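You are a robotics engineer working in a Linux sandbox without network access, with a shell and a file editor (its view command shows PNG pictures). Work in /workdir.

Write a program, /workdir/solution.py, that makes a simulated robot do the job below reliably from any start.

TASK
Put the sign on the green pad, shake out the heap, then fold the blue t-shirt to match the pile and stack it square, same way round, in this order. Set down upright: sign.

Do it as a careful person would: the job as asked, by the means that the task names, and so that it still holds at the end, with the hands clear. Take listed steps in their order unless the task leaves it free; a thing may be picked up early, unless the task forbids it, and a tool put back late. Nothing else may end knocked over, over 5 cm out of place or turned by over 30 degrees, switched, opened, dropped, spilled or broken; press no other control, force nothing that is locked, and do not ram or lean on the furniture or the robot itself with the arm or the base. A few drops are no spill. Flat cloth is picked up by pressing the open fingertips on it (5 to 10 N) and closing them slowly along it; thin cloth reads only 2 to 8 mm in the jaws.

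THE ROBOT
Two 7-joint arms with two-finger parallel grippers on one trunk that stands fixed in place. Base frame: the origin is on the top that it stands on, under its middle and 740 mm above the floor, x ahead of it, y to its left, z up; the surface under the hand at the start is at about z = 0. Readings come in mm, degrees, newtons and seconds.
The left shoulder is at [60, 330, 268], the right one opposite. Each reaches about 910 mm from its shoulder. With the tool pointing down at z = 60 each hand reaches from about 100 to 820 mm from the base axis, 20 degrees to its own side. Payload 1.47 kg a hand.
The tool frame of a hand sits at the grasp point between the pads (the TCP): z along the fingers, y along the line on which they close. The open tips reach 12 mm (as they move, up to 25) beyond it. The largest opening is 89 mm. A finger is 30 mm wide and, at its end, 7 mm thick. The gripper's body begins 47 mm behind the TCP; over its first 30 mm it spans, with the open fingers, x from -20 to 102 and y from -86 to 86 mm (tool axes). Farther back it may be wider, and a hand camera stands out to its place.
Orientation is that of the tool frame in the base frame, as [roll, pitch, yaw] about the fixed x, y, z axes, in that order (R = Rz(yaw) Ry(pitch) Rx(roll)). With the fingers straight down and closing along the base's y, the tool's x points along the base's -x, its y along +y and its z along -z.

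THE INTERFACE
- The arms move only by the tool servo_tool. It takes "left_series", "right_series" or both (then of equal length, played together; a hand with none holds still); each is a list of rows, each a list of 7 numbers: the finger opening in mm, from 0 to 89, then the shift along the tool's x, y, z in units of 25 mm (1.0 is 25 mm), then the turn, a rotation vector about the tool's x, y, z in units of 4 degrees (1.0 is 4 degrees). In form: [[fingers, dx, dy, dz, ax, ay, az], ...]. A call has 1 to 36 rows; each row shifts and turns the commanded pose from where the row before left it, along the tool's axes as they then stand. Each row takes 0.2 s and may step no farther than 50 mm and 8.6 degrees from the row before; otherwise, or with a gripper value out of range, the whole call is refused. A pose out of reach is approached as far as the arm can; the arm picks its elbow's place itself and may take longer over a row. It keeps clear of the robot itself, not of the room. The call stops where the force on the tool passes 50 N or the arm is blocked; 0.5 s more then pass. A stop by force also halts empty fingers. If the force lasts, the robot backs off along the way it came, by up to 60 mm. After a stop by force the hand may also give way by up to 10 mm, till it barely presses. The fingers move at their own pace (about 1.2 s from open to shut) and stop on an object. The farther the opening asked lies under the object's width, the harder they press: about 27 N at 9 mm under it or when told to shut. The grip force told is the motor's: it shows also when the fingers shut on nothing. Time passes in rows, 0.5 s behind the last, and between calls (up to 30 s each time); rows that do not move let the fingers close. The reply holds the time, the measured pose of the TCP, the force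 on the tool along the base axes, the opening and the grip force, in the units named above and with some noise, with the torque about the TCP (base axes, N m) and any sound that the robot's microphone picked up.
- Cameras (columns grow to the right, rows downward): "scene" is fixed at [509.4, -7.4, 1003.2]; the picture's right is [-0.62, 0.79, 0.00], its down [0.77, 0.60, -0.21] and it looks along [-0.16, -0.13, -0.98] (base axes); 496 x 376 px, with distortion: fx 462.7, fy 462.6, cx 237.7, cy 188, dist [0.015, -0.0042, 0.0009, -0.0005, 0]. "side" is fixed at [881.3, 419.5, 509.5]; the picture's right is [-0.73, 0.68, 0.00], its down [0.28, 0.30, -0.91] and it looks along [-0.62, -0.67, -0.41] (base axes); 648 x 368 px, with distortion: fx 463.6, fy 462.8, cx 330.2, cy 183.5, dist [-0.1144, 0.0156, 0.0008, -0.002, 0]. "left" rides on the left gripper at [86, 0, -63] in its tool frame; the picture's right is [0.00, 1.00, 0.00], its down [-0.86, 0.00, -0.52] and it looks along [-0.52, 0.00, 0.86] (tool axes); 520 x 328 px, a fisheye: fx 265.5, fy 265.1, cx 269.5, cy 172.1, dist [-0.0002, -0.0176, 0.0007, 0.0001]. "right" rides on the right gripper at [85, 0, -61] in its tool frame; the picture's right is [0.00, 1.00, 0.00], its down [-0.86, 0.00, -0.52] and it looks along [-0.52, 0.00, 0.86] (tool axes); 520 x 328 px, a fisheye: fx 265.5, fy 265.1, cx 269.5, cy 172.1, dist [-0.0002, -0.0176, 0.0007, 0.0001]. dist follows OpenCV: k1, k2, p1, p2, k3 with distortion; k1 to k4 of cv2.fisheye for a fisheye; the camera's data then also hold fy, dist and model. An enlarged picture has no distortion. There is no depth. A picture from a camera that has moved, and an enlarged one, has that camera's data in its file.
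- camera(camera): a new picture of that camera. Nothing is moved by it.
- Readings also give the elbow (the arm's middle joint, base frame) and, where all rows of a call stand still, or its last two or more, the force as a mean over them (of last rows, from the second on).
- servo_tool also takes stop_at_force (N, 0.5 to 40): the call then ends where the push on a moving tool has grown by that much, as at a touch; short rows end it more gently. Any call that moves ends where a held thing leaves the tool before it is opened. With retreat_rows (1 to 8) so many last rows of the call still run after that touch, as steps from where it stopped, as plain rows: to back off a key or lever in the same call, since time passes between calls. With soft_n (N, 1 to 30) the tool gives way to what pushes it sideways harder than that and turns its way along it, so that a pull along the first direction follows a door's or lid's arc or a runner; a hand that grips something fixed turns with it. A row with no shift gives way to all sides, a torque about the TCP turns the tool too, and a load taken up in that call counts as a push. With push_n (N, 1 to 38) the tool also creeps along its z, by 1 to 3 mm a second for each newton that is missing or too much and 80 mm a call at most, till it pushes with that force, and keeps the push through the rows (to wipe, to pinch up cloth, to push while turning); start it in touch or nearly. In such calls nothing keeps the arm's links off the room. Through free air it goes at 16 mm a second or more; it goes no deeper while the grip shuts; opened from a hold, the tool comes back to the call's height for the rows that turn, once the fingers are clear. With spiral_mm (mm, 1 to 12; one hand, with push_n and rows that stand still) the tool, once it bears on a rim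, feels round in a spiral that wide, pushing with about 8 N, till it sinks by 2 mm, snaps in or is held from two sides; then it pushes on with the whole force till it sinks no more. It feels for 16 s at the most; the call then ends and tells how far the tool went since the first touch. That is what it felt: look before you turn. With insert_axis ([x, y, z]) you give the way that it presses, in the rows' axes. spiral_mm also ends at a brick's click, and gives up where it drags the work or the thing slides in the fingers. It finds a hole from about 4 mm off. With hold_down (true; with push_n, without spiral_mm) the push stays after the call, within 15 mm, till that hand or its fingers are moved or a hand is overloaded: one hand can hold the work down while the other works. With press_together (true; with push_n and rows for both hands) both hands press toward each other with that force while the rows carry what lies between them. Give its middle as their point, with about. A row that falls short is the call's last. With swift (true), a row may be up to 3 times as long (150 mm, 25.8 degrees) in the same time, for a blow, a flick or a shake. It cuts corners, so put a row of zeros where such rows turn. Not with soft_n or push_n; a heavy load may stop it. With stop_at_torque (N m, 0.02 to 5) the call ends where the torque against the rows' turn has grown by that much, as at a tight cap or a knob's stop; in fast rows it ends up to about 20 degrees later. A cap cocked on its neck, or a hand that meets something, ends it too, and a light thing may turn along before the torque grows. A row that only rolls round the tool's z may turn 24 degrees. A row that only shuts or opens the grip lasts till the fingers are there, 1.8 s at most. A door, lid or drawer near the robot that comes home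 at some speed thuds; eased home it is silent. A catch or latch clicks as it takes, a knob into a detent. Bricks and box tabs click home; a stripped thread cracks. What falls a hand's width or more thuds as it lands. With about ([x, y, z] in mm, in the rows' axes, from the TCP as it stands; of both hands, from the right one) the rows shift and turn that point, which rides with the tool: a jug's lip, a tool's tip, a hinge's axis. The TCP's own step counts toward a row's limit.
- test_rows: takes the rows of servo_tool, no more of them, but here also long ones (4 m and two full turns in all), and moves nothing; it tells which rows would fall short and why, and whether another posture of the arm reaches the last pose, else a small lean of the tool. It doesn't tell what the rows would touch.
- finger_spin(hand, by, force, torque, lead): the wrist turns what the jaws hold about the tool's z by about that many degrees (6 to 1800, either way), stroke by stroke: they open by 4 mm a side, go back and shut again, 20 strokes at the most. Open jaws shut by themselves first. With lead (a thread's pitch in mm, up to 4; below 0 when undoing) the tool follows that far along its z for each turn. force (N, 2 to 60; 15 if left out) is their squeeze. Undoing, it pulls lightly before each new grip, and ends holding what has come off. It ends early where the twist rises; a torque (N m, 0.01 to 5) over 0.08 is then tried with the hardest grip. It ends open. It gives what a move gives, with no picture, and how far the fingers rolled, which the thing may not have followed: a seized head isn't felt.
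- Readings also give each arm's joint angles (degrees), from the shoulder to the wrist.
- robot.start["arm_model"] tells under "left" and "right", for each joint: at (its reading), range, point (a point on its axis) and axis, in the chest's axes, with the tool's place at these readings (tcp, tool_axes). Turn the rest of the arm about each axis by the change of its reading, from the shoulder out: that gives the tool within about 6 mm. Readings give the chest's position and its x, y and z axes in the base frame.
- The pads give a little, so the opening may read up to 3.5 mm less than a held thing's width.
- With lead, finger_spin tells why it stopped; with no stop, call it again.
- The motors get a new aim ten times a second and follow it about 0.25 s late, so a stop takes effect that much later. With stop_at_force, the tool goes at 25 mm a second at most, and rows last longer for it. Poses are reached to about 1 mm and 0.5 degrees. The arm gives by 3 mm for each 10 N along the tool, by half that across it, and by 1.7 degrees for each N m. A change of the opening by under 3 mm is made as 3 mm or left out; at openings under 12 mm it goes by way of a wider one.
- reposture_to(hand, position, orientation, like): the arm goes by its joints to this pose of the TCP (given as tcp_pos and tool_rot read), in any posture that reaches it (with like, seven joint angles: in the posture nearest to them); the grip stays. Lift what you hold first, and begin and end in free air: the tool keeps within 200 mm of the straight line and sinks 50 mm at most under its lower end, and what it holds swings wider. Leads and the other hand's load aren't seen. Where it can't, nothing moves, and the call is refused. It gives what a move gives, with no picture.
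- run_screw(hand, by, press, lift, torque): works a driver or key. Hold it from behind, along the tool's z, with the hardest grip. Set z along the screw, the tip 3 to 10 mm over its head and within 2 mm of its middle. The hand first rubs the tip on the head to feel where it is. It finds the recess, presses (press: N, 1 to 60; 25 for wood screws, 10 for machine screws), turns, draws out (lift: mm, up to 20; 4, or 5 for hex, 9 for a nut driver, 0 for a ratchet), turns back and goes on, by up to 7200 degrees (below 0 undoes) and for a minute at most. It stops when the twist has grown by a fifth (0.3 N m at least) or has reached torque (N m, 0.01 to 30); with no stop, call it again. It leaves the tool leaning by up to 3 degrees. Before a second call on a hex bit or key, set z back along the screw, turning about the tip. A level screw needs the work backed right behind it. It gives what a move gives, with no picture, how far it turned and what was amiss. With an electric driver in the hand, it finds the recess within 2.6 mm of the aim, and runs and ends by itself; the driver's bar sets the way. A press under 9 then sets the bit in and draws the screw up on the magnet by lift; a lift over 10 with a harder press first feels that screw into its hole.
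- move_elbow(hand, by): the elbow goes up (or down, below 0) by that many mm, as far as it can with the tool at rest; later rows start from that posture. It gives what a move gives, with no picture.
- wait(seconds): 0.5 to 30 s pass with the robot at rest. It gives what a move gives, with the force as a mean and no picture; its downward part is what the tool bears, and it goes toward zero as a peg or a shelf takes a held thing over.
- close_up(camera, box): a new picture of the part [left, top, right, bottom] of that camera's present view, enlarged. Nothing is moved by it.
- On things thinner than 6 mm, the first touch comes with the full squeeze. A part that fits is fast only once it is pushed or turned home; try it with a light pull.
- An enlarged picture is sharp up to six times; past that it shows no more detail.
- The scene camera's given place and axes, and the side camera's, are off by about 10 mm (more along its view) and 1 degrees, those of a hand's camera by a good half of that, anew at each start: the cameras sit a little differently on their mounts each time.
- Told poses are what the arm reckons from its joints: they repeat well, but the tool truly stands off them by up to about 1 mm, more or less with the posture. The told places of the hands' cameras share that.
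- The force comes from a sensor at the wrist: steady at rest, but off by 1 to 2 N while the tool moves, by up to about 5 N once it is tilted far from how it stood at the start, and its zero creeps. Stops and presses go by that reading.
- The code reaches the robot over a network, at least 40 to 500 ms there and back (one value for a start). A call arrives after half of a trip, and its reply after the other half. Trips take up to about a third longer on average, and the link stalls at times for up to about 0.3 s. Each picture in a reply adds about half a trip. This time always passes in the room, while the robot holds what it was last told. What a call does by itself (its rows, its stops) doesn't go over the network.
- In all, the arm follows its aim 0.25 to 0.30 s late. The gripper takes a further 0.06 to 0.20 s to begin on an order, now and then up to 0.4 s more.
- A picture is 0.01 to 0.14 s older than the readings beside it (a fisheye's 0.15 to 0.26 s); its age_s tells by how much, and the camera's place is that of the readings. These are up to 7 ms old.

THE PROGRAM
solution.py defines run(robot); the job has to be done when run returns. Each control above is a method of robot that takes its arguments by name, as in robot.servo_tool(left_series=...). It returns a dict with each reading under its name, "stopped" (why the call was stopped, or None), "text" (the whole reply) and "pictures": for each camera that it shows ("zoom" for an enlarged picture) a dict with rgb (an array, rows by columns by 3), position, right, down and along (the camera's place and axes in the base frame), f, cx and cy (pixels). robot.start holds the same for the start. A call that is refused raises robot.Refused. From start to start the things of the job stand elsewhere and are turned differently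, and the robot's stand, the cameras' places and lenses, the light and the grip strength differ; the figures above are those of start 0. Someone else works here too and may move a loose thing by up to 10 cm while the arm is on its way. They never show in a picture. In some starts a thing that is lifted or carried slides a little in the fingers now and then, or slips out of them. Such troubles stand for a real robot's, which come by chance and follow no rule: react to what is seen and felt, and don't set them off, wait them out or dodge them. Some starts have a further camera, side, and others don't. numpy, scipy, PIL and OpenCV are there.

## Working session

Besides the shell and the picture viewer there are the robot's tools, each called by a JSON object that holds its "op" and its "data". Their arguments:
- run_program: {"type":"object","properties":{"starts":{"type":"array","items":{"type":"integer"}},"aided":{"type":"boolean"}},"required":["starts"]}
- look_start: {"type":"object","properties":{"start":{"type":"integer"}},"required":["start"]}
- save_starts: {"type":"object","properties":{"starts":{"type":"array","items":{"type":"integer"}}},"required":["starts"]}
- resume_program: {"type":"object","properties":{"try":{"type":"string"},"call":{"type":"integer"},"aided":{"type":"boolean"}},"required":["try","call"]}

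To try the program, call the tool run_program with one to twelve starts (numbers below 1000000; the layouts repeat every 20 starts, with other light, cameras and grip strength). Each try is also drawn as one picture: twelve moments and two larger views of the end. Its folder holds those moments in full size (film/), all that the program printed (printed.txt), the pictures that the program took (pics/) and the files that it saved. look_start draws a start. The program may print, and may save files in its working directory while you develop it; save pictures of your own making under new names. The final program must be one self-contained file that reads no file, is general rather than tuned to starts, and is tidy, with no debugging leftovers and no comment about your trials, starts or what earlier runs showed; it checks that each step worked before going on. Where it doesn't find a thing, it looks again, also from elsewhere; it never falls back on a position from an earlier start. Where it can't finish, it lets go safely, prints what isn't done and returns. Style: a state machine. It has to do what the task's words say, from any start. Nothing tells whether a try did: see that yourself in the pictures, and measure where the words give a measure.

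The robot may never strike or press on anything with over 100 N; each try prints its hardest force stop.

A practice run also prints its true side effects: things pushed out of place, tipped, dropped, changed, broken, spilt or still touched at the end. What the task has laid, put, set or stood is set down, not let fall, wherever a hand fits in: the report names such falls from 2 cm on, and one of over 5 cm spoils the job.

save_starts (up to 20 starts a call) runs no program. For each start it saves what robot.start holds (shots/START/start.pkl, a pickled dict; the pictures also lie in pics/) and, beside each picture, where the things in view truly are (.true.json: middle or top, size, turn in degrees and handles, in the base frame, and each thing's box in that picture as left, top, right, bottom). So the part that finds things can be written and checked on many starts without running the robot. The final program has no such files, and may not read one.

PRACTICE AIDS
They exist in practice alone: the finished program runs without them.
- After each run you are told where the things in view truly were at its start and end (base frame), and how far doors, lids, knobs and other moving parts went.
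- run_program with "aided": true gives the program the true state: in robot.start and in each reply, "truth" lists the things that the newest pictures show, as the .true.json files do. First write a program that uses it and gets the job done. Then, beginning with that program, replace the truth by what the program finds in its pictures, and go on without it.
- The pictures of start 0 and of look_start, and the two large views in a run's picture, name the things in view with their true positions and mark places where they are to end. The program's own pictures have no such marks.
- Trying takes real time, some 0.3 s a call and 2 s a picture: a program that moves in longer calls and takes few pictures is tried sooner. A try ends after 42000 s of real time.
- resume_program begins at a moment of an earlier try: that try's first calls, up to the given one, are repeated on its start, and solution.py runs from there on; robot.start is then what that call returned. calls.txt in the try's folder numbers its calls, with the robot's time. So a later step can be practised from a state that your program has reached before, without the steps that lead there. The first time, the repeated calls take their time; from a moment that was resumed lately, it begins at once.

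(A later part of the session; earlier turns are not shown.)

View /workdir/v/a.jpg

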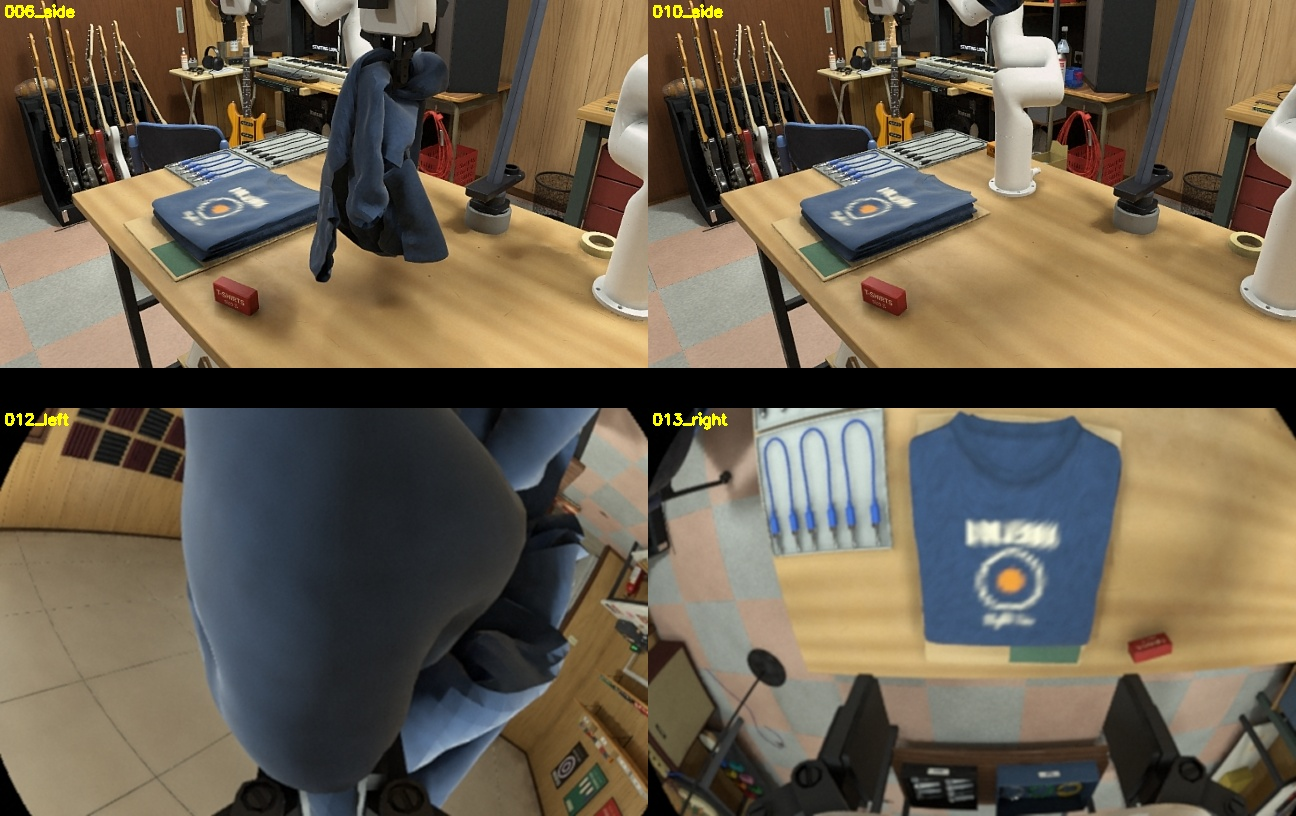

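{"op": "run_program", "data": {"starts": [0,1,2,3,4,5,6,7,8,9,12,17]}}

```text
start 0: the program ran to its end; ended at 24 s after 11 calls; force stops 0; side effects: none; picture: runs/003_start0/film.png
truly, at the start (base frame, mm): sign middle [574.0, -145.0, 20.0], turned 106.0 degrees; green pad top [589.0, -345.0, 6.0], turned 88.0 degrees; blue tour t-shirt middle [386.0, 15.0, 41.0], its own corners (two of the hem, then the upper outer ends) [[481.0, 28.0, 9.0], [378.0, -7.0, 1.0], [472.0, 122.0, 8.0], [461.0, -49.0, 1.0]], the middle of its top edge [280.0, 50.0, 4.0], 12% lying open; folded tour t-shirt middle [376.0, -416.0, 35.0], turned 89.0 degrees; folded tour t-shirt middle [371.0, -406.0, 15.0], turned 87.0 degrees; shirt board middle [411.0, -411.0, 3.0], turned 88.0 degrees
truly, at the end (base frame, mm): sign middle [574.0, -145.0, 20.0], turned 106.0 degrees; green pad top [589.0, -345.0, 6.0], turned 88.0 degrees; blue tour t-shirt middle [386.0, 15.0, 41.0], its own corners (two of the hem, then the upper outer ends) [[481.0, 28.0, 9.0], [378.0, -7.0, 1.0], [472.0, 122.0, 8.0], [461.0, -49.0, 1.0]], the middle of its top edge [280.0, 50.0, 4.0], 12% lying open; folded tour t-shirt middle [376.0, -416.0, 35.0], turned 89.0 degrees; folded tour t-shirt middle [371.0, -406.0, 15.0], turned 87.0 degrees; shirt board middle [411.0, -411.0, 3.0], turned 88.0 degrees; patch plug middle [352.0, -616.0, 11.0], turned 90.0 degrees
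26, -16, 91, -138]
[outward] real 10 t=2.5 calls=1 stopped=None
    l [329.6, 330.3, 350.6, 0.4, 0.0, -0.2] F [0.1, 0.1, 0.1] w 88.7 0.0 q [-8, -41, 5, 131, 4, 89, -4]
    r [329.3, -330.0, 350.1, -0.1, 0.0, 0.1] F [-0.1, 0.9, 0.5] w 88.7 0.1 q [6, -41, -4, 131, -2, 89, 3]
[zero rows] real 14 t=3.6 calls=2 stopped=None
    l [329.9, 329.8, 350.4, 0.1, 0.0, -0.1] F [0.2, -0.2, -0.1] w 88.7 0.0 q [-8, -41, 5, 131, 4, 89, -4]
    r [329.7, -329.7, 350.4, 0.1, 0.0, -0.1] F [-0.3, 0.1, 0.1] w 88.7 0.1 q [6, -40, -4, 131, -2, 89, 3]
[hang800] real 25 t=6.5 calls=3 stopped=None
    l [400.2, 129.4, 799.8, -30.0, 60.5, -34.9] F [-0.6, -0.5, -0.2] w 88.7 0.1 q [1, -30, 13, 82, 23, 59, -12]
    r [402.1, -131.8, 799.0, 29.9, 60.7, 34.9] F [-2.5, 1.0, -0.2] w 88.7 0.2 q [17, -29, 6, 83, 10, 56, -6]
[hang900] real 35 t=8.5 calls=4 stopped=None
    l [399.7, 129.7, 899.7, -29.9, 73.8, -42.4] F [-0.4, -0.9, -0.2] w 88.7 0.0 q [0, -24, 14, 70, 23, 49, -11]
    r [398.6, -129.9, 901.0, 29.8, 73.6, 42.3] F [-2.6, 1.7, -0.1] w 88.7 0.1 q [16, -22, 7, 69, 10, 48, -4]
[hang980] real 42 t=10.3 calls=5 stopped=None
    l [399.4, 129.7, 979.7, -30.5, 86.2, -50.6] F [-0.3, -0.8, 0.1] w 88.7 0.1 q [-1, -16, 18, 59, 21, 37, -10]
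    r [400.3, -129.6, 979.6, 30.1, 86.9, 50.0] F [-2.5, 1.7, 0.2] w 88.7 0.1 q [15, -15, 10, 60, 9, 35, -4]
[hang1040] real 48 t=12.0 calls=6 stopped=None
    l [400.3, 129.9, 1040.7, -30.0, 99.9, -57.5] F [-0.5, -1.1, 0.2] w 88.7 0.0 q [-4, -6, 28, 49, 11, 22, -5]
    r [399.1, -130.5, 1041.3, 30.6, 99.0, 58.1] F [-2.4, 2.2, 0.5] w 88.7 0.1 q [15, -5, 13, 48, 5, 22, -2]
[pre] real 62 t=15.1 calls=7 stopped=None
    l [399.0, 130.5, 899.2, -29.7, 73.3, -42.2] F [-0.4, -0.7, -0.1] w 88.7 0.0 q [1, -23, 14, 69, 22, 50, -10]
    r [329.6, -325.9, 349.0, -0.1, 0.0, 0.3] F [0.2, 0.0, 0.1] w 88.7 0.0 q [6, -41, -3, 132, -2, 89, 3]
[shake] real 73 t=18.2 calls=8 stopped=None
    l [401.0, 130.3, 900.0, -29.9, 73.7, -42.2] F [-0.1, -0.6, 0.1] w 88.7 0.0 q [0, -23, 14, 69, 22, 49, -11]
[shake2] real 86 t=21.1 calls=9 stopped=None
    l [400.5, 130.0, 899.7, -30.2, 73.5, -42.6] F [-0.2, -0.8, 0.0] w 88.7 0.0 q [-1, -23, 15, 69, 24, 49, -11]
[fast] real 92 t=22.8 calls=10 stopped=None
    l [399.5, 327.0, 299.3, -0.1, 0.2, -0.5] F [0.1, 0.2, 0.5] w 88.7 0.1 q [-10, -28, 8, 131, 5, 76, -4]
[settled] real 96 t=23.9 calls=10 stopped=None
    l [401.8, 327.4, 299.7, -0.2, 0.4, -0.2] F [-0.1, 0.1, 0.1] w 88.7 0.0 q [-10, -28, 9, 131, 4, 76, -4]
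wall end 1798576462.1643963

start 1: the program ran to its end; ended at 35 s after 17 calls; force stops 0; side effects: none; picture: runs/003_start1/film.png
truly, at the start (base frame, mm): sign middle [573.0, -158.0, 20.0], turned 68.0 degrees; green pad top [585.0, -348.0, 6.0], turned 90.0 degrees; blue tour t-shirt middle [386.0, 15.0, 41.0], its own corners (two of the hem, then the upper outer ends) [[481.0, 28.0, 9.0], [378.0, -7.0, 1.0], [472.0, 122.0, 8.0], [461.0, -49.0, 1.0]], the middle of its top edge [280.0, 50.0, 4.0], 12% lying open; folded tour t-shirt middle [375.0, -426.0, 35.0], turned 91.0 degrees; folded tour t-shirt middle [369.0, -418.0, 15.0], turned 89.0 degrees; shirt board middle [410.0, -420.0, 3.0], turned 90.0 degrees
truly, at the end (base frame, mm): sign middle [573.0, -158.0, 20.0], turned 68.0 degrees; green pad top [585.0, -348.0, 6.0], turned 90.0 degrees; blue tour t-shirt middle [386.0, 15.0, 41.0], its own corners (two of the hem, then the upper outer ends) [[481.0, 28.0, 9.0], [378.0, -7.0, 1.0], [472.0, 122.0, 8.0], [461.0, -49.0, 1.0]], the middle of its top edge [280.0, 50.0, 4.0], 12% lying open; folded tour t-shirt middle [375.0, -426.0, 35.0], turned 91.0 degrees; folded tour t-shirt middle [369.0, -418.0, 15.0], turned 89.0 degrees; shirt board middle [410.0, -420.0, 3.0], turned 90.0 degrees
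 0.0 20.0 q [-7, 3, -4, 154, 1, 23, -12]
[zero rows] real 37 t=8.5 calls=4 stopped=None
    l [399.8, 400.3, 24.5, -0.2, -0.0, -0.0] F [0.7, 0.7, 2.0] w 0.0 20.1 q [-7, 3, -4, 154, 1, 23, -12]
[up] real 44 t=10.1 calls=5 stopped=None
    l [400.1, 399.0, 58.8, -0.3, -0.2, -0.1] F [0.1, 0.0, 0.0] w 45.2 0.0 q [-7, -4, -4, 154, 0, 30, -12]
[z28] real 50 t=11.6 calls=6 stopped=None
    l [399.9, 400.2, 27.7, 0.2, 0.2, 0.1] F [0.2, 0.0, -0.3] w 45.2 0.0 q [-7, 2, -4, 155, 0, 23, -12]
[z26] real 57 t=13.1 calls=7 stopped=None
    l [400.4, 400.4, 26.6, 0.3, -0.2, -0.1] F [0.1, 0.0, 0.0] w 45.2 0.1 q [-7, 3, -4, 154, 1, 23, -12]
[z24] real 65 t=14.6 calls=8 stopped=None
    l [399.3, 400.1, 23.6, -0.3, 0.2, 0.1] F [-0.3, 0.1, 0.5] w 45.2 0.1 q [-7, 3, -4, 155, 1, 22, -12]
[z23] real 71 t=16.1 calls=9 stopped=None
    l [400.8, 399.9, 23.6, 0.1, 0.0, -0.0] F [0.6, 1.0, 2.2] w 45.6 0.2 q [-7, 3, -4, 154, 1, 22, -12]
[z22] real 77 t=17.6 calls=10 stopped=None
    l [400.7, 400.0, 23.6, 0.1, 0.0, -0.0] F [1.3, -1.1, 4.5] w 45.6 0.0 q [-7, 3, -4, 154, 1, 22, -12]
[z21] real 90 t=20.2 calls=11 stopped=None
    l [400.3, 400.3, 21.7, 0.0, 0.1, 0.1] F [2.0, 0.3, 5.2] w 53.6 1.3 q [-7, 4, -4, 154, 0, 22, -12]
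[shut] real 99 t=22.3 calls=12 stopped=stopped in row 1 (left hand): the held thing left the tool; the commanded pose is now the measured one
    l [399.3, 399.7, 24.2, 0.0, -0.1, 0.0] F [-1.2, 0.0, 3.0] w 0.0 22.4 q [-7, 3, -4, 154, 1, 23, -12]
[up] real 106 t=23.9 calls=13 stopped=None
    l [400.8, 400.3, 40.2, -0.1, -0.1, 0.0] F [-0.1, 0.0, -0.4] w 68.0 0.1 q [-7, 0, -4, 154, 0, 26, -12]
[touch89] real 115 t=26.4 calls=14 stopped=stopped in row 8 (left hand): the force on the tool changed by as much as was asked; the commanded pose now lies on the row's line, as far along as the tool got
    l [400.7, 400.2, 12.3, -0.1, -0.1, 0.0] F [0.1, -0.1, 0.7] w 88.8 0.6 q [-7, 6, -4, 154, 1, 20, -13]
[push shut] real 128 t=29.0 calls=15 stopped=stopped in row 1 (left hand): the held thing left the tool; the commanded pose is now the measured one
    l [403.4, 401.6, 25.0, 0.0, 0.1, -0.0] F [-2.0, -2.1, 8.8] w 9.2 3.2 q [-7, 4, -4, 154, 1, 23, -12]
[up] real 135 t=30.7 calls=16 stopped=None
    l [399.6, 399.2, 28.3, 0.1, -0.1, -0.0] F [0.0, 0.1, 0.1] w 44.8 0.1 q [-7, 2, -4, 154, 0, 24, -12]
[push+shut] real 155 t=34.8 calls=17 stopped=None
    l [399.8, 399.9, 24.3, 0.1, -0.0, 0.0] F [-1.8, -0.2, 6.5] w 0.0 20.3 q [-7, 3, -4, 154, 1, 23, -12]
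wall end 1798576520.5802946

start 2: the program ran to its end; ended at 22 s after 12 calls; force stops 0; side effects: none; picture: runs/003_start2/film.png
truly, at the start (base frame, mm): sign middle [587.0, -161.0, 20.0], turned 78.0 degrees; green pad top [585.0, -348.0, 6.0], turned 90.0 degrees; blue tour t-shirt middle [374.0, 45.0, 41.0], its own corners (two of the hem, then the upper outer ends) [[279.0, 32.0, 9.0], [382.0, 67.0, 1.0], [288.0, -62.0, 8.0], [299.0, 109.0, 1.0]], the middle of its top edge [480.0, 11.0, 4.0], 12% lying open; folded tour t-shirt middle [375.0, -426.0, 35.0], turned 91.0 degrees; folded tour t-shirt middle [369.0, -418.0, 15.0], turned 89.0 degrees; shirt board middle [410.0, -420.0, 3.0], turned 90.0 degrees
truly, at the end (base frame, mm): sign middle [587.0, -161.0, 20.0], turned 78.0 degrees; green pad top [585.0, -348.0, 6.0], turned 90.0 degrees; blue tour t-shirt middle [374.0, 45.0, 41.0], its own corners (two of the hem, then the upper outer ends) [[279.0, 32.0, 9.0], [382.0, 67.0, 1.0], [288.0, -62.0, 8.0], [299.0, 109.0, 1.0]], the middle of its top edge [480.0, 11.0, 4.0], 12% lying open; patch plug middle [352.0, -616.0, 11.0], turned 90.0 degrees; patch plug middle [352.0, -656.0, 11.0], turned 90.0 degrees; patch plug middle [352.0, -688.0, 11.0], turned 90.0 degrees
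wall 1798576451.0704536
[start] real 0 t=0.0 calls=0 stopped=None
    l [450.3, 107.6, 283.7, -179.9, -0.0, 0.0] F [0.1, 0.0, 0.1] w 88.7 0.1 q [27, -6, 2, 114, 0, 72, -150]
    r [410.5, -278.9, 307.5, 180.0, -0.1, 0.0] F [-0.1, -0.1, 0.0] w 88.7 0.0 q [85, -51, -52, 124, -38, 93, -135]
[outward] real 11 t=2.9 calls=1 stopped=None
    l [330.1, 330.6, 349.9, -0.0, 0.1, -0.2] F [0.1, 0.1, 0.3] w 88.7 0.1 q [-11, -41, 7, 131, 5, 89, -6]
    r [329.7, -600.3, 449.8, -30.5, -0.1, -0.1] F [0.5, 0.3, 0.0] w 88.7 0.0 q [20, -24, -46, 94, -18, 102, 2]
[(600, -100) 0] real 19 t=4.9 calls=2 stopped=None
    l [600.2, -99.4, 200.9, -38.4, -0.1, 0.3] F [0.3, 0.2, 1.3] w 88.7 0.0 q [28, 56, 29, 40, -24, 88, 8]
[(600, -250) 0] real 23 t=6.1 calls=3 stopped=None
    l [598.0, -116.7, 197.6, -39.5, 0.1, 0.2] F [0.2, 0.0, 0.1] w 88.7 0.1 q [35, 66, 27, 21, -25, 95, 5]
[(600, -280) 35] real 33 t=8.5 calls=4 stopped=None
    l [600.8, -279.4, 201.5, -48.4, 23.0, -26.3] F [0.8, -0.7, -0.2] w 88.7 0.0 q [35, 55, 25, 57, -29, 37, 13]
[(560, -400) 45] real 41 t=10.7 calls=5 stopped=None
    l [566.1, -377.4, 198.3, -54.6, 24.9, -35.3] F [1.2, -0.8, -0.5] w 88.7 0.0 q [50, 77, 24, 19, -27, 42, 5]
[(200, -280) 0] real 49 t=13.0 calls=6 stopped=None
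    l [210.1, -283.9, 200.1, -76.4, 1.1, -1.0] F [-0.8, -0.2, 0.1] w 88.7 0.1 q [53, 37, 35, 76, -22, 72, 12]
[(200, -420) 30] real 53 t=13.8 calls=7 stopped=None
    l [211.4, -285.4, 200.0, -76.3, 0.6, -1.3] F [0.0, 0.0, 0.1] w 88.7 0.1 q [52, 37, 35, 76, -22, 72, 12]
[(200, 0) 0] real 59 t=15.1 calls=8 stopped=None
    l [199.5, -0.1, 200.4, -67.2, 0.4, -0.7] F [0.2, 0.3, -0.2] w 88.7 0.0 q [32, -24, 33, 142, 15, 59, -13]
[(150, 130) 0] real 65 t=16.9 calls=9 stopped=None
    l [149.5, 129.5, 202.7, -65.6, -0.3, 0.5] F [-0.3, 0.3, 0.1] w 88.7 0.0 q [40, -57, 22, 161, 18, 76, -18]
[(230, 330) 0] real 71 t=18.4 calls=10 stopped=None
    l [230.0, 330.4, 200.4, 0.4, -0.1, -0.0] F [0.2, -0.3, 0.3] w 88.7 0.0 q [1, -69, -1, 168, -1, 82, 1]
[(170, 550) 0] real 78 t=19.8 calls=11 stopped=None
    l [170.8, 550.5, 200.2, 63.3, 0.4, -0.3] F [0.3, 0.0, 0.0] w 88.7 0.2 q [-36, -50, -24, 158, -19, 70, 18]
[(640, 580) 0] real 86 t=22.3 calls=12 stopped=None
    l [640.7, 579.0, 200.5, 23.1, 0.1, 0.4] F [0.1, 0.0, 0.0] w 88.7 0.2 q [-14, 34, -14, 75, 8, 72, -4]
wall end 1798576537.4786527

start 3: the program ran to its end; ended at 12 s after 13 calls; force stops 0; side effects: none; picture: runs/003_start3/film.png
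truly, at the start (base frame, mm): sign middle [600.0, -146.0, 20.0], turned 58.0 degrees; green pad top [585.0, -348.0, 6.0], turned 90.0 degrees; blue tour t-shirt middle [374.0, 45.0, 41.0], its own corners (two of the hem, then the upper outer ends) [[279.0, 32.0, 9.0], [382.0, 67.0, 1.0], [288.0, -62.0, 8.0], [299.0, 109.0, 1.0]], the middle of its top edge [480.0, 11.0, 4.0], 12% lying open; folded tour t-shirt middle [375.0, -426.0, 35.0], turned 91.0 degrees; folded tour t-shirt middle [369.0, -418.0, 15.0], turned 89.0 degrees; shirt board middle [410.0, -420.0, 3.0], turned 90.0 degrees
truly, at the end (base frame, mm): sign middle [600.0, -146.0, 20.0], turned 58.0 degrees; green pad top [585.0, -348.0, 6.0], turned 90.0 degrees; blue tour t-shirt middle [374.0, 45.0, 41.0], its own corners (two of the hem, then the upper outer ends) [[279.0, 32.0, 9.0], [382.0, 67.0, 1.0], [288.0, -62.0, 8.0], [299.0, 109.0, 1.0]], the middle of its top edge [480.0, 11.0, 4.0], 12% lying open
wall 1798576358.2295542
[start] real 0 t=0.0 calls=0 stopped=None
    l [384.5, 72.7, 324.2, -180.0, 0.0, 0.0] F [0.0, -0.1, 0.0] w 88.9 0.1 q [40, -13, -1, 114, 0, 78, -141]
    r [427.2, -268.3, 363.6, 180.0, -0.2, 0.1] F [0.0, 0.0, 0.2] w 88.9 0.0 q [90, -44, -51, 112, -33, 98, -137]
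[parked] real 13 t=3.2 calls=1 stopped=None
    l [249.3, 620.7, 450.2, 50.4, 0.0, -0.3] F [0.0, 0.0, -0.2] w 88.9 0.0 q [-31, -22, -19, 100, -7, 101, 1]
    r [249.1, -620.1, 449.9, -50.5, 0.3, 0.1] F [0.6, 0.2, -0.2] w 88.9 0.0 q [5, -31, -39, 100, -20, 104, 15]
[over] real 28 t=6.3 calls=4 stopped=None
    l [328.5, 199.1, 597.6, -0.5, 31.0, -0.1] F [-0.4, 0.0, -0.3] w 88.9 0.0 q [-15, -44, 20, 96, 12, 94, 7]
    r [328.7, -378.6, 599.1, 0.4, 30.7, 0.1] F [-0.1, 0.3, 0.3] w 88.9 0.0 q [20, -45, -11, 99, -13, 95, 5]
[over] real 57 t=10.8 calls=8 stopped=None
    l [380.7, 198.5, 718.9, 0.1, 31.1, 0.1] F [-0.4, 0.1, -0.2] w 88.9 0.0 q [-1, 7, 61, 23, -42, 127, 25]
    r [387.6, -337.7, 730.3, 0.2, 31.0, -0.2] F [-0.1, 0.0, 0.2] w 88.9 0.0 q [18, 1, -22, 25, 3, 123, -2]
(520, 520, 3) {'position': array([ 428.5, -338.3,  829.8]), 'right': array([ 0.0019, -1.    ,  0.004 ]), 'down': array([-1.    , -0.0019,  0.003 ]), 'along': array([-0.003, -0.004, -1.   ]), 'f': 564.1, 'cx': 258.5, 'cy': 265.3, 'age_s': 0.23}
(375, 496, 3)
wall end 1798576432.5791101

start 4: the program ran to its end; ended at 7 s after 5 calls; force stops 0; side effects: none; picture: runs/003_start4/film.png
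truly, at the start (base frame, mm): sign middle [597.0, -136.0, 20.0], turned 98.0 degrees; green pad top [585.0, -336.0, 6.0], turned 91.0 degrees; blue tour t-shirt middle [386.0, 15.0, 41.0], its own corners (two of the hem, then the upper outer ends) [[481.0, 28.0, 9.0], [378.0, -7.0, 1.0], [472.0, 122.0, 8.0], [461.0, -49.0, 1.0]], the middle of its top edge [280.0, 49.0, 4.0], 12% lying open; folded tour t-shirt middle [376.0, -417.0, 35.0], turned 92.0 degrees; folded tour t-shirt middle [370.0, -411.0, 15.0], turned 90.0 degrees; shirt board middle [411.0, -411.0, 3.0], turned 91.0 degrees; patch plug middle [352.0, -616.0, 11.0], turned 90.0 degrees; patch plug middle [352.0, -656.0, 11.0], turned 90.0 degrees; patch plug middle [352.0, -688.0, 11.0], turned 90.0 degrees; patch lead middle [253.0, -637.0, 7.0]
truly, at the end (base frame, mm): sign middle [597.0, -136.0, 20.0], turned 98.0 degrees; green pad top [585.0, -336.0, 6.0], turned 91.0 degrees; blue tour t-shirt middle [386.0, 15.0, 41.0], its own corners (two of the hem, then the upper outer ends) [[481.0, 28.0, 9.0], [378.0, -7.0, 1.0], [472.0, 122.0, 8.0], [461.0, -49.0, 1.0]], the middle of its top edge [280.0, 49.0, 4.0], 12% lying open
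wall 1798576368.4498858
[start] real 0 t=0.0 calls=0 stopped=None
    l [389.4, 46.5, 285.3, -179.9, 0.0, -0.0] F [-0.1, -0.2, 0.0] w 88.8 0.0 q [32, -8, 8, 117, 1, 72, -140]
    r [461.4, -381.2, 293.5, -180.0, -0.1, -0.0] F [0.0, 0.0, -0.1] w 88.8 0.0 q [-60, -22, 45, 120, 16, 76, 159]
[parked] real 15 t=3.5 calls=1 stopped=None
    l [250.4, 620.3, 449.8, 50.1, -0.1, -0.1] F [0.1, 0.0, 0.0] w 88.8 0.1 q [-37, -21, -14, 100, -5, 100, -1]
    r [249.2, -620.2, 449.8, -50.2, 0.2, 0.2] F [0.0, -0.1, -0.2] w 88.8 0.0 q [-42, -21, -11, 100, -4, 100, -3]
[over] real 28 t=6.4 calls=3 stopped=None
    l [398.4, 199.6, 699.8, -0.0, 31.2, 0.2] F [0.0, 0.0, 0.1] w 88.8 0.1 q [-21, -10, 37, 48, -3, 110, 16]
    r [401.0, -329.5, 697.7, 0.1, 30.6, 0.2] F [0.2, 0.0, 0.5] w 88.8 0.1 q [-25, -15, 14, 56, 9, 108, -5]
wall end 1798576405.0465178

start 5: the program ran to its end; ended at 9 s after 5 calls; force stops 0; side effects: none; picture: runs/003_start5/film.png
truly, at the start (base frame, mm): sign middle [577.0, -153.0, 20.0], turned 113.0 degrees; green pad top [585.0, -348.0, 6.0], turned 90.0 degrees; blue tour t-shirt middle [386.0, 15.0, 41.0], its own corners (two of the hem, then the upper outer ends) [[481.0, 28.0, 9.0], [378.0, -7.0, 1.0], [472.0, 122.0, 8.0], [461.0, -49.0, 1.0]], the middle of its top edge [280.0, 49.0, 4.0], 12% lying open; patch lead middle [253.0, -637.0, 7.0]; patch plug middle [352.0, -656.0, 11.0], turned 90.0 degrees; patch plug middle [352.0, -688.0, 11.0], turned 90.0 degrees; patch lead middle [253.0, -709.0, 7.0]; patch plug middle [352.0, -616.0, 11.0], turned 90.0 degrees; patch lead tray middle [288.0, -708.0, 5.0], turned 90.0 degrees; patch plug middle [352.0, -728.0, 11.0], turned 90.0 degrees; patch plug middle [352.0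, -760.0, 11.0], turned 90.0 degrees; patch lead middle [253.0, -781.0, 7.0]; power plug middle [133.0, -656.0, 9.0], turned 90.0 degrees; patch plug middle [352.0, -800.0, 11.0], turned 90.0 degrees; power plug middle [133.0, -688.0, 9.0], turned 90.0 degrees; power plug middle [133.0, -616.0, 9.0], turned 90.0 degrees
truly, at the end (base frame, mm): sign middle [577.0, -153.0, 20.0], turned 113.0 degrees; green pad top [585.0, -348.0, 6.0], turned 90.0 degrees; blue tour t-shirt middle [386.0, 15.0, 41.0], its own corners (two of the hem, then the upper outer ends) [[481.0, 28.0, 9.0], [378.0, -7.0, 1.0], [472.0, 122.0, 8.0], [461.0, -49.0, 1.0]], the middle of its top edge [280.0, 49.0, 4.0], 12% lying open
wall 1798576365.9337904
[start] real 0 t=0.0 calls=0 stopped=None
    l [380.2, 94.8, 338.5, -179.9, -0.1, -0.1] F [-0.1, 0.1, 0.0] w 88.7 0.1 q [48, -16, -10, 115, -3, 81, -141]
    r [279.6, -665.2, 309.9, -180.0, -0.1, 0.0] F [0.1, 0.0, -0.1] w 88.7 0.1 q [-102, -20, 39, 119, 13, 78, 112]
[parked] real 16 t=4.1 calls=1 stopped=None
    l [250.6, 619.1, 449.8, 50.3, 0.1, 0.0] F [-0.3, -0.2, 0.0] w 88.7 0.1 q [-24, -23, -23, 100, -9, 101, 3]
    r [249.9, -619.7, 449.9, -50.2, 0.2, -0.1] F [0.1, 0.1, -0.3] w 88.7 0.0 q [-79, -22, 16, 101, 6, 100, -13]
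[over] real 31 t=7.4 calls=3 stopped=None
    l [398.3, 200.6, 699.8, -0.2, 30.8, -0.0] F [-1.0, 0.4, 0.1] w 88.7 0.2 q [-7, -8, 29, 48, -8, 111, 18]
    r [400.1, -331.6, 700.7, 0.1, 30.9, 0.4] F [0.1, 0.4, -0.2] w 88.7 0.0 q [-63, -19, 30, 54, 28, 112, -15]
wall end 1798576405.8775504

start 6: the program ran to its end; ended at 7 s after 5 calls; force stops 0; side effects: none; picture: runs/003_start6/film.png
truly, at the start (base frame, mm): sign middle [581.0, -162.0, 20.0], turned 115.0 degrees; green pad top [585.0, -348.0, 6.0], turned 90.0 degrees; blue tour t-shirt middle [386.0, 15.0, 41.0], its own corners (two of the hem, then the upper outer ends) [[481.0, 28.0, 9.0], [378.0, -7.0, 1.0], [472.0, 122.0, 8.0], [461.0, -49.0, 1.0]], the middle of its top edge [280.0, 50.0, 4.0], 12% lying open; folded tour t-shirt middle [375.0, -426.0, 35.0], turned 91.0 degrees; folded tour t-shirt middle [369.0, -418.0, 15.0], turned 89.0 degrees; shirt board middle [410.0, -420.0, 3.0], turned 90.0 degrees
truly, at the end (base frame, mm): sign middle [581.0, -162.0, 20.0], turned 115.0 degrees; green pad top [585.0, -348.0, 6.0], turned 90.0 degrees; blue tour t-shirt middle [386.0, 15.0, 41.0], its own corners (two of the hem, then the upper outer ends) [[481.0, 28.0, 9.0], [378.0, -7.0, 1.0], [472.0, 122.0, 8.0], [461.0, -49.0, 1.0]], the middle of its top edge [280.0, 50.0, 4.0], 12% lying open
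wall 1798576364.8357713
[start] real 0 t=0.0 calls=0 stopped=None
    l [461.5, 26.3, 297.3, -180.1, -0.0, -0.0] F [-0.1, 0.0, 0.0] w 88.7 0.0 q [28, 5, 10, 100, -1, 75, -142]
    r [387.3, -252.9, 313.7, 180.3, 0.1, -0.3] F [0.0, 0.0, -0.1] w 88.7 0.1 q [74, -43, -43, 128, -28, 87, -139]
[parked] real 12 t=3.3 calls=1 stopped=None
    l [249.1, 620.1, 448.8, 50.2, -0.1, -0.2] F [-0.3, 0.0, 0.1] w 88.7 0.0 q [-34, -22, -16, 100, -6, 100, 0]
    r [249.5, -620.5, 449.6, -50.0, 0.3, -0.0] F [0.2, 0.1, 0.0] w 88.7 0.1 q [-6, -27, -34, 100, -15, 102, 10]
[over] real 25 t=6.2 calls=3 stopped=None
    l [398.5, 198.0, 699.3, 0.0, 31.0, 0.4] F [0.3, 0.0, 0.0] w 88.7 0.1 q [-18, -9, 36, 48, -5, 110, 17]
    r [400.2, -331.0, 700.3, -0.0, 30.9, 0.3] F [0.3, 0.1, -0.6] w 88.7 0.0 q [11, -14, -7, 56, -4, 108, 2]
wall end 1798576398.6086388

start 7: the program ran to its end; ended at 7 s after 5 calls; force stops 0; side effects: none; picture: runs/003_start7/film.png
truly, at the start (base frame, mm): sign middle [600.0, -174.0, 20.0], turned 115.0 degrees; green pad top [590.0, -345.0, 6.0], turned 89.0 degrees; blue tour t-shirt middle [374.0, 45.0, 41.0], its own corners (two of the hem, then the upper outer ends) [[279.0, 32.0, 9.0], [382.0, 67.0, 1.0], [288.0, -62.0, 8.0], [299.0, 109.0, 1.0]], the middle of its top edge [480.0, 11.0, 4.0], 12% lying open; folded tour t-shirt middle [380.0, -420.0, 35.0], turned 91.0 degrees; folded tour t-shirt middle [374.0, -412.0, 15.0], turned 88.0 degrees; shirt board middle [414.0, -415.0, 3.0], turned 89.0 degrees; patch plug middle [352.0, -616.0, 11.0], turned 90.0 degrees
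truly, at the end (base frame, mm): sign middle [600.0, -174.0, 20.0], turned 115.0 degrees; green pad top [590.0, -345.0, 6.0], turned 89.0 degrees; blue tour t-shirt middle [374.0, 45.0, 41.0], its own corners (two of the hem, then the upper outer ends) [[279.0, 32.0, 9.0], [382.0, 67.0, 1.0], [288.0, -62.0, 8.0], [299.0, 109.0, 1.0]], the middle of its top edge [480.0, 11.0, 4.0], 12% lying open
wall 1798576450.5023682
[start] real 0 t=0.0 calls=0 stopped=None
    l [389.8, 35.5, 275.2, -180.0, -0.0, -0.0] F [0.0, -0.1, 0.1] w 88.8 0.1 q [32, -7, 9, 116, 1, 70, -139]
    r [424.1, -270.1, 280.1, 180.0, -0.0, 0.0] F [0.1, -0.1, 0.0] w 88.8 0.0 q [86, -48, -56, 126, -38, 87, -136]
[parked] real 13 t=3.8 calls=1 stopped=None
    l [249.8, 619.3, 450.4, 50.1, -0.0, 0.1] F [0.0, -0.2, -0.1] w 88.8 0.0 q [-37, -22, -14, 100, -5, 100, -1]
    r [249.6, -620.0, 450.8, -50.1, -0.2, -0.1] F [0.2, 0.3, 0.1] w 88.8 0.0 q [4, -30, -39, 99, -19, 104, 14]
[over] real 26 t=6.7 calls=3 stopped=None
    l [400.3, 201.1, 701.1, 0.0, 31.3, -0.2] F [0.4, 0.2, -0.2] w 88.8 0.0 q [-21, -10, 37, 48, -3, 110, 16]
    r [399.3, -330.4, 700.7, 0.1, 31.0, 0.2] F [0.0, 0.2, -0.2] w 88.8 0.1 q [20, -15, -11, 56, -7, 108, 4]
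wall end 1798576482.7618008

start 8: the program ran to its end; ended at 6 s after 5 calls; force stops 0; side effects: none; picture: runs/003_start8/film.png
truly, at the start (base frame, mm): sign middle [564.0, -157.0, 20.0], turned 75.0 degrees; green pad top [597.0, -350.0, 6.0], turned 87.0 degrees; blue tour t-shirt middle [386.0, 15.0, 41.0], its own corners (two of the hem, then the upper outer ends) [[481.0, 28.0, 9.0], [378.0, -7.0, 1.0], [472.0, 122.0, 8.0], [461.0, -49.0, 1.0]], the middle of its top edge [280.0, 50.0, 4.0], 12% lying open; folded tour t-shirt middle [384.0, -418.0, 35.0], turned 89.0 degrees; folded tour t-shirt middle [378.0, -408.0, 15.0], turned 86.0 degrees; shirt board middle [419.0, -414.0, 3.0], turned 87.0 degrees; patch plug middle [352.0, -616.0, 11.0], turned 90.0 degrees; patch plug middle [352.0, -656.0, 11.0], turned 90.0 degrees; patch plug middle [352.0, -688.0, 11.0], turned 90.0 degrees; patch lead middle [253.0, -636.0, 7.0]; patch plug middle [352.0, -728.0, 11.0], turned 90.0 degrees
truly, at the end (base frame, mm): sign middle [564.0, -157.0, 20.0], turned 75.0 degrees; green pad top [597.0, -350.0, 6.0], turned 87.0 degrees; blue tour t-shirt middle [386.0, 15.0, 41.0], its own corners (two of the hem, then the upper outer ends) [[481.0, 28.0, 9.0], [378.0, -7.0, 1.0], [472.0, 122.0, 8.0], [461.0, -49.0, 1.0]], the middle of its top edge [280.0, 50.0, 4.0], 12% lying open
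wall 1798576470.73955
[start] real 0 t=0.0 calls=0 stopped=None
    l [461.9, 28.8, 293.1, -180.0, -0.0, 0.0] F [-0.1, 0.0, 0.0] w 88.8 0.1 q [24, 5, 14, 101, -1, 75, -142]
    r [477.8, -433.9, 306.5, -179.9, -0.0, 0.0] F [-0.2, -0.1, 0.1] w 88.8 0.2 q [-62, -14, 43, 114, 10, 76, 158]
[parked] real 11 t=3.0 calls=1 stopped=None
    l [249.0, 621.2, 450.6, 50.6, -0.0, -0.2] F [0.1, 0.0, 0.1] w 88.8 0.1 q [-39, -21, -13, 100, -5, 100, -2]
    r [249.3, -620.3, 450.2, -50.0, 0.3, -0.1] F [0.2, -0.1, 0.1] w 88.8 0.0 q [-50, -21, -5, 101, -2, 100, -5]
[over] real 21 t=5.6 calls=3 stopped=None
    l [396.5, 196.5, 697.8, -0.5, 31.0, 0.2] F [-0.9, 0.2, -1.3] w 88.8 0.1 q [-24, -11, 39, 49, -2, 110, 15]
    r [402.5, -331.1, 699.6, -0.1, 30.6, 0.1] F [0.1, 0.4, 0.3] w 88.8 0.0 q [-30, -14, 16, 54, 11, 109, -6]
wall end 1798576497.6725783

start 9: the program ran to its end; ended at 7 s after 5 calls; force stops 0; side effects: none; picture: runs/003_start9/film.png
truly, at the start (base frame, mm): sign middle [592.0, -158.0, 20.0], turned 97.0 degrees; green pad top [587.0, -344.0, 6.0], turned 90.0 degrees; blue tour t-shirt middle [386.0, 15.0, 41.0], its own corners (two of the hem, then the upper outer ends) [[481.0, 28.0, 9.0], [378.0, -7.0, 1.0], [472.0, 122.0, 8.0], [461.0, -49.0, 1.0]], the middle of its top edge [280.0, 50.0, 4.0], 12% lying open; folded tour t-shirt middle [378.0, -421.0, 35.0], turned 91.0 degrees; folded tour t-shirt middle [371.0, -414.0, 15.0], turned 89.0 degrees; shirt board middle [412.0, -416.0, 3.0], turned 90.0 degrees
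truly, at the end (base frame, mm): sign middle [592.0, -158.0, 20.0], turned 97.0 degrees; green pad top [587.0, -344.0, 6.0], turned 90.0 degrees; blue tour t-shirt middle [386.0, 15.0, 41.0], its own corners (two of the hem, then the upper outer ends) [[481.0, 28.0, 9.0], [378.0, -7.0, 1.0], [472.0, 122.0, 8.0], [461.0, -49.0, 1.0]], the middle of its top edge [280.0, 50.0, 4.0], 12% lying open
wall 1798576471.2224185
[start] real 0 t=0.0 calls=0 stopped=None
    l [381.6, 84.0, 324.1, -180.1, -0.1, 0.0] F [0.0, 0.0, 0.0] w 88.8 0.1 q [37, -14, 0, 116, 0, 78, -143]
    r [323.1, -220.0, 382.4, 180.1, -0.1, -0.0] F [0.0, 0.0, 0.0] w 88.8 0.1 q [65, -42, -25, 122, -17, 96, -136]
[parked] real 13 t=3.9 calls=1 stopped=None
    l [250.9, 618.9, 450.2, 50.0, -0.0, 0.1] F [0.1, 0.3, -0.2] w 88.8 0.0 q [-32, -22, -17, 100, -6, 100, 0]
    r [249.0, -619.8, 449.3, -50.0, 0.2, 0.1] F [0.1, 0.2, 0.2] w 88.8 0.1 q [-15, -25, -29, 100, -12, 102, 6]
[over] real 24 t=6.6 calls=3 stopped=None
    l [398.6, 201.6, 701.6, 0.1, 30.9, -0.2] F [-0.2, 0.1, 0.0] w 88.8 0.2 q [-16, -8, 35, 47, -5, 111, 17]
    r [401.2, -330.4, 699.7, 0.1, 31.0, 0.2] F [-0.1, 0.3, -0.2] w 88.8 0.0 q [3, -14, -2, 56, -1, 107, 0]
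wall end 1798576502.8603263

start 12: the program ran to its end; ended at 7 s after 5 calls; force stops 0; side effects: none; picture: runs/003_start12/film.png
truly, at the start (base frame, mm): sign middle [595.0, -184.0, 20.0], turned 99.0 degrees; green pad top [597.0, -335.0, 6.0], turned 92.0 degrees; blue tour t-shirt middle [386.0, 15.0, 41.0], its own corners (two of the hem, then the upper outer ends) [[481.0, 28.0, 9.0], [378.0, -7.0, 1.0], [472.0, 122.0, 8.0], [461.0, -49.0, 1.0]], the middle of its top edge [280.0, 50.0, 4.0], 12% lying open; folded tour t-shirt middle [390.0, -420.0, 35.0], turned 93.0 degrees; folded tour t-shirt middle [385.0, -415.0, 15.0], turned 91.0 degrees; shirt board middle [425.0, -413.0, 3.0], turned 92.0 degrees
truly, at the end (base frame, mm): sign middle [595.0, -184.0, 20.0], turned 99.0 degrees; green pad top [597.0, -335.0, 6.0], turned 92.0 degrees; blue tour t-shirt middle [386.0, 15.0, 41.0], its own corners (two of the hem, then the upper outer ends) [[481.0, 28.0, 9.0], [378.0, -7.0, 1.0], [472.0, 122.0, 8.0], [461.0, -49.0, 1.0]], the middle of its top edge [280.0, 50.0, 4.0], 12% lying open
wall 1798576472.14711
[start] real 0 t=0.0 calls=0 stopped=None
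    l [384.6, 73.0, 375.9, -179.9, -0.0, 0.0] F [0.0, 0.0, -0.1] w 88.7 0.0 q [40, -12, -1, 105, 0, 87, -141]
    r [351.6, -301.0, 378.9, 180.0, 0.0, 0.1] F [0.1, 0.0, -0.1] w 88.7 0.1 q [74, -52, -37, 121, -29, 104, -138]
[parked] real 14 t=4.0 calls=1 stopped=None
    l [251.4, 619.1, 450.7, 50.1, -0.2, 0.2] F [0.0, -0.1, -0.5] w 88.7 0.0 q [-29, -22, -20, 100, -8, 101, 2]
    r [249.6, -620.3, 450.0, -50.0, 0.1, -0.2] F [-0.1, -0.1, 0.2] w 88.7 0.1 q [-3, -28, -35, 100, -16, 103, 11]
[over] real 24 t=6.5 calls=3 stopped=None
    l [396.5, 199.2, 702.1, -0.1, 31.0, -0.3] F [0.6, 0.4, 0.3] w 88.7 0.0 q [-11, -8, 32, 47, -7, 111, 18]
    r [399.9, -329.5, 702.0, -0.0, 31.0, 0.3] F [0.6, -0.1, 0.3] w 88.7 0.0 q [13, -14, -8, 55, -5, 108, 3]
wall end 1798576503.6141834

start 17: the program ran to its end; ended at 7 s after 5 calls; force stops 0; side effects: none; picture: runs/003_start17/film.png
truly, at the start (base frame, mm): sign middle [570.0, -132.0, 20.0], turned 93.0 degrees; green pad top [592.0, -330.0, 6.0], turned 93.0 degrees; blue tour t-shirt middle [386.0, 15.0, 41.0], its own corners (two of the hem, then the upper outer ends) [[481.0, 28.0, 9.0], [378.0, -7.0, 1.0], [472.0, 122.0, 8.0], [461.0, -49.0, 1.0]], the middle of its top edge [280.0, 50.0, 4.0], 12% lying open; folded tour t-shirt middle [386.0, -418.0, 35.0], turned 94.0 degrees; folded tour t-shirt middle [381.0, -415.0, 15.0], turned 92.0 degrees; shirt board middle [421.0, -411.0, 3.0], turned 93.0 degrees
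truly, at the end (base frame, mm): sign middle [570.0, -132.0, 20.0], turned 93.0 degrees; green pad top [592.0, -330.0, 6.0], turned 93.0 degrees; blue tour t-shirt middle [386.0, 15.0, 41.0], its own corners (two of the hem, then the upper outer ends) [[481.0, 28.0, 9.0], [378.0, -7.0, 1.0], [472.0, 122.0, 8.0], [461.0, -49.0, 1.0]], the middle of its top edge [280.0, 50.0, 4.0], 12% lying open
wall 1798576470.5919476
[start] real 0 t=0.0 calls=0 stopped=None
    l [455.1, 81.5, 378.5, -179.9, -0.1, -0.0] F [0.0, 0.0, 0.0] w 88.8 0.0 q [28, -1, 4, 94, 0, 88, -148]
    r [369.1, -279.2, 335.7, 180.1, 0.0, -0.0] F [0.2, 0.1, 0.0] w 88.8 0.0 q [72, -48, -40, 127, -28, 93, -139]
[parked] real 12 t=3.3 calls=1 stopped=None
    l [248.7, 619.9, 449.8, 50.0, 0.2, 0.1] F [0.4, -0.1, 0.5] w 88.8 0.1 q [-33, -22, -17, 101, -6, 100, 0]
    r [249.6, -620.7, 449.1, -50.2, 0.2, 0.1] F [0.3, -0.1, 0.0] w 88.8 0.0 q [-6, -27, -34, 100, -15, 102, 10]
[over] real 25 t=6.5 calls=3 stopped=None
    l [402.0, 200.3, 700.2, 0.2, 30.6, 0.1] F [0.2, -0.2, -0.7] w 88.8 0.0 q [-17, -8, 37, 46, -7, 111, 17]
    r [399.8, -329.5, 699.6, 0.1, 31.0, 0.2] F [-0.5, -0.1, 0.2] w 88.8 0.0 q [11, -15, -6, 56, -4, 108, 2]
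wall end 1798576504.7194912
```

```bash
cd /workdir; grep -H wall runs/*/printed.txt; paste - - < load.txt | head -30
```

```text
runs/003_start0/printed.txt:wall 1798576365.856131
runs/003_start0/printed.txt:wall end 1798576462.1643963
runs/003_start1/printed.txt:wall 1798576365.5476947
runs/003_start1/printed.txt:wall end 1798576520.5802946
runs/003_start12/printed.txt:wall 1798576472.14711
runs/003_start12/printed.txt:wall end 1798576503.6141834
runs/003_start17/printed.txt:wall 1798576470.5919476
runs/003_start17/printed.txt:wall end 1798576504.7194912
runs/003_start2/printed.txt:wall 1798576451.0704536
runs/003_start2/printed.txt:wall end 1798576537.4786527
runs/003_start3/printed.txt:wall 1798576358.2295542
runs/003_start3/printed.txt:wall end 1798576432.5791101
runs/003_start4/printed.txt:wall 1798576368.4498858
runs/003_start4/printed.txt:wall end 1798576405.0465178
runs/003_start5/printed.txt:wall 1798576365.9337904
runs/003_start5/printed.txt:wall end 1798576405.8775504
runs/003_start6/printed.txt:wall 1798576364.8357713
runs/003_start6/printed.txt:wall end 1798576398.6086388
runs/003_start7/printed.txt:wall 1798576450.5023682
runs/003_start7/printed.txt:wall end 1798576482.7618008
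runs/003_start8/printed.txt:wall 1798576470.73955
runs/003_start8/printed.txt:wall end 1798576497.6725783
runs/003_start9/printed.txt:wall 1798576471.2224185
runs/003_start9/printed.txt:wall end 1798576502.8603263
20:30:28	0.06 0.01 0.00 2/129 1243
20:30:43	0.04 0.01 0.00 1/125 1254
20:30:58	0.03 0.01 0.00 1/125 1257
20:31:13	0.02 0.01 0.00 1/125 1260
20:31:28	0.02 0.01 0.00 2/125 1263
20:31:43	0.01 0.01 0.00 1/125 1267
20:31:58	0.01 0.01 0.00 1/125 1270
20:32:13	0.01 0.00 0.00 3/125 1273
20:32:28	0.00 0.00 0.00 1/125 1276
20:32:43	0.40 0.09 0.03 6/145 1320
20:32:58	0.38 0.10 0.03 2/149 1331
20:33:13	0.29 0.09 0.03 2/149 1334
20:33:28	0.23 0.09 0.03 1/141 1338
20:33:43	0.18 0.08 0.03 1/140 1356
20:33:58	0.14 0.08 0.03 1/135 1372
20:34:13	0.11 0.07 0.02 1/142 1400
20:34:28	0.08 0.07 0.02 2/142 1411
20:34:43	0.14 0.08 0.03 1/152 1447
20:34:58	0.11 0.08 0.03 1/148 1450
20:35:13	0.15 0.09 0.03 2/139 1463
20:35:29	0.12 0.08 0.03 1/133 1503
20:35:44	0.09 0.08 0.03 2/130 1506
20:35:59	0.07 0.07 0.03 1/128 1527
```

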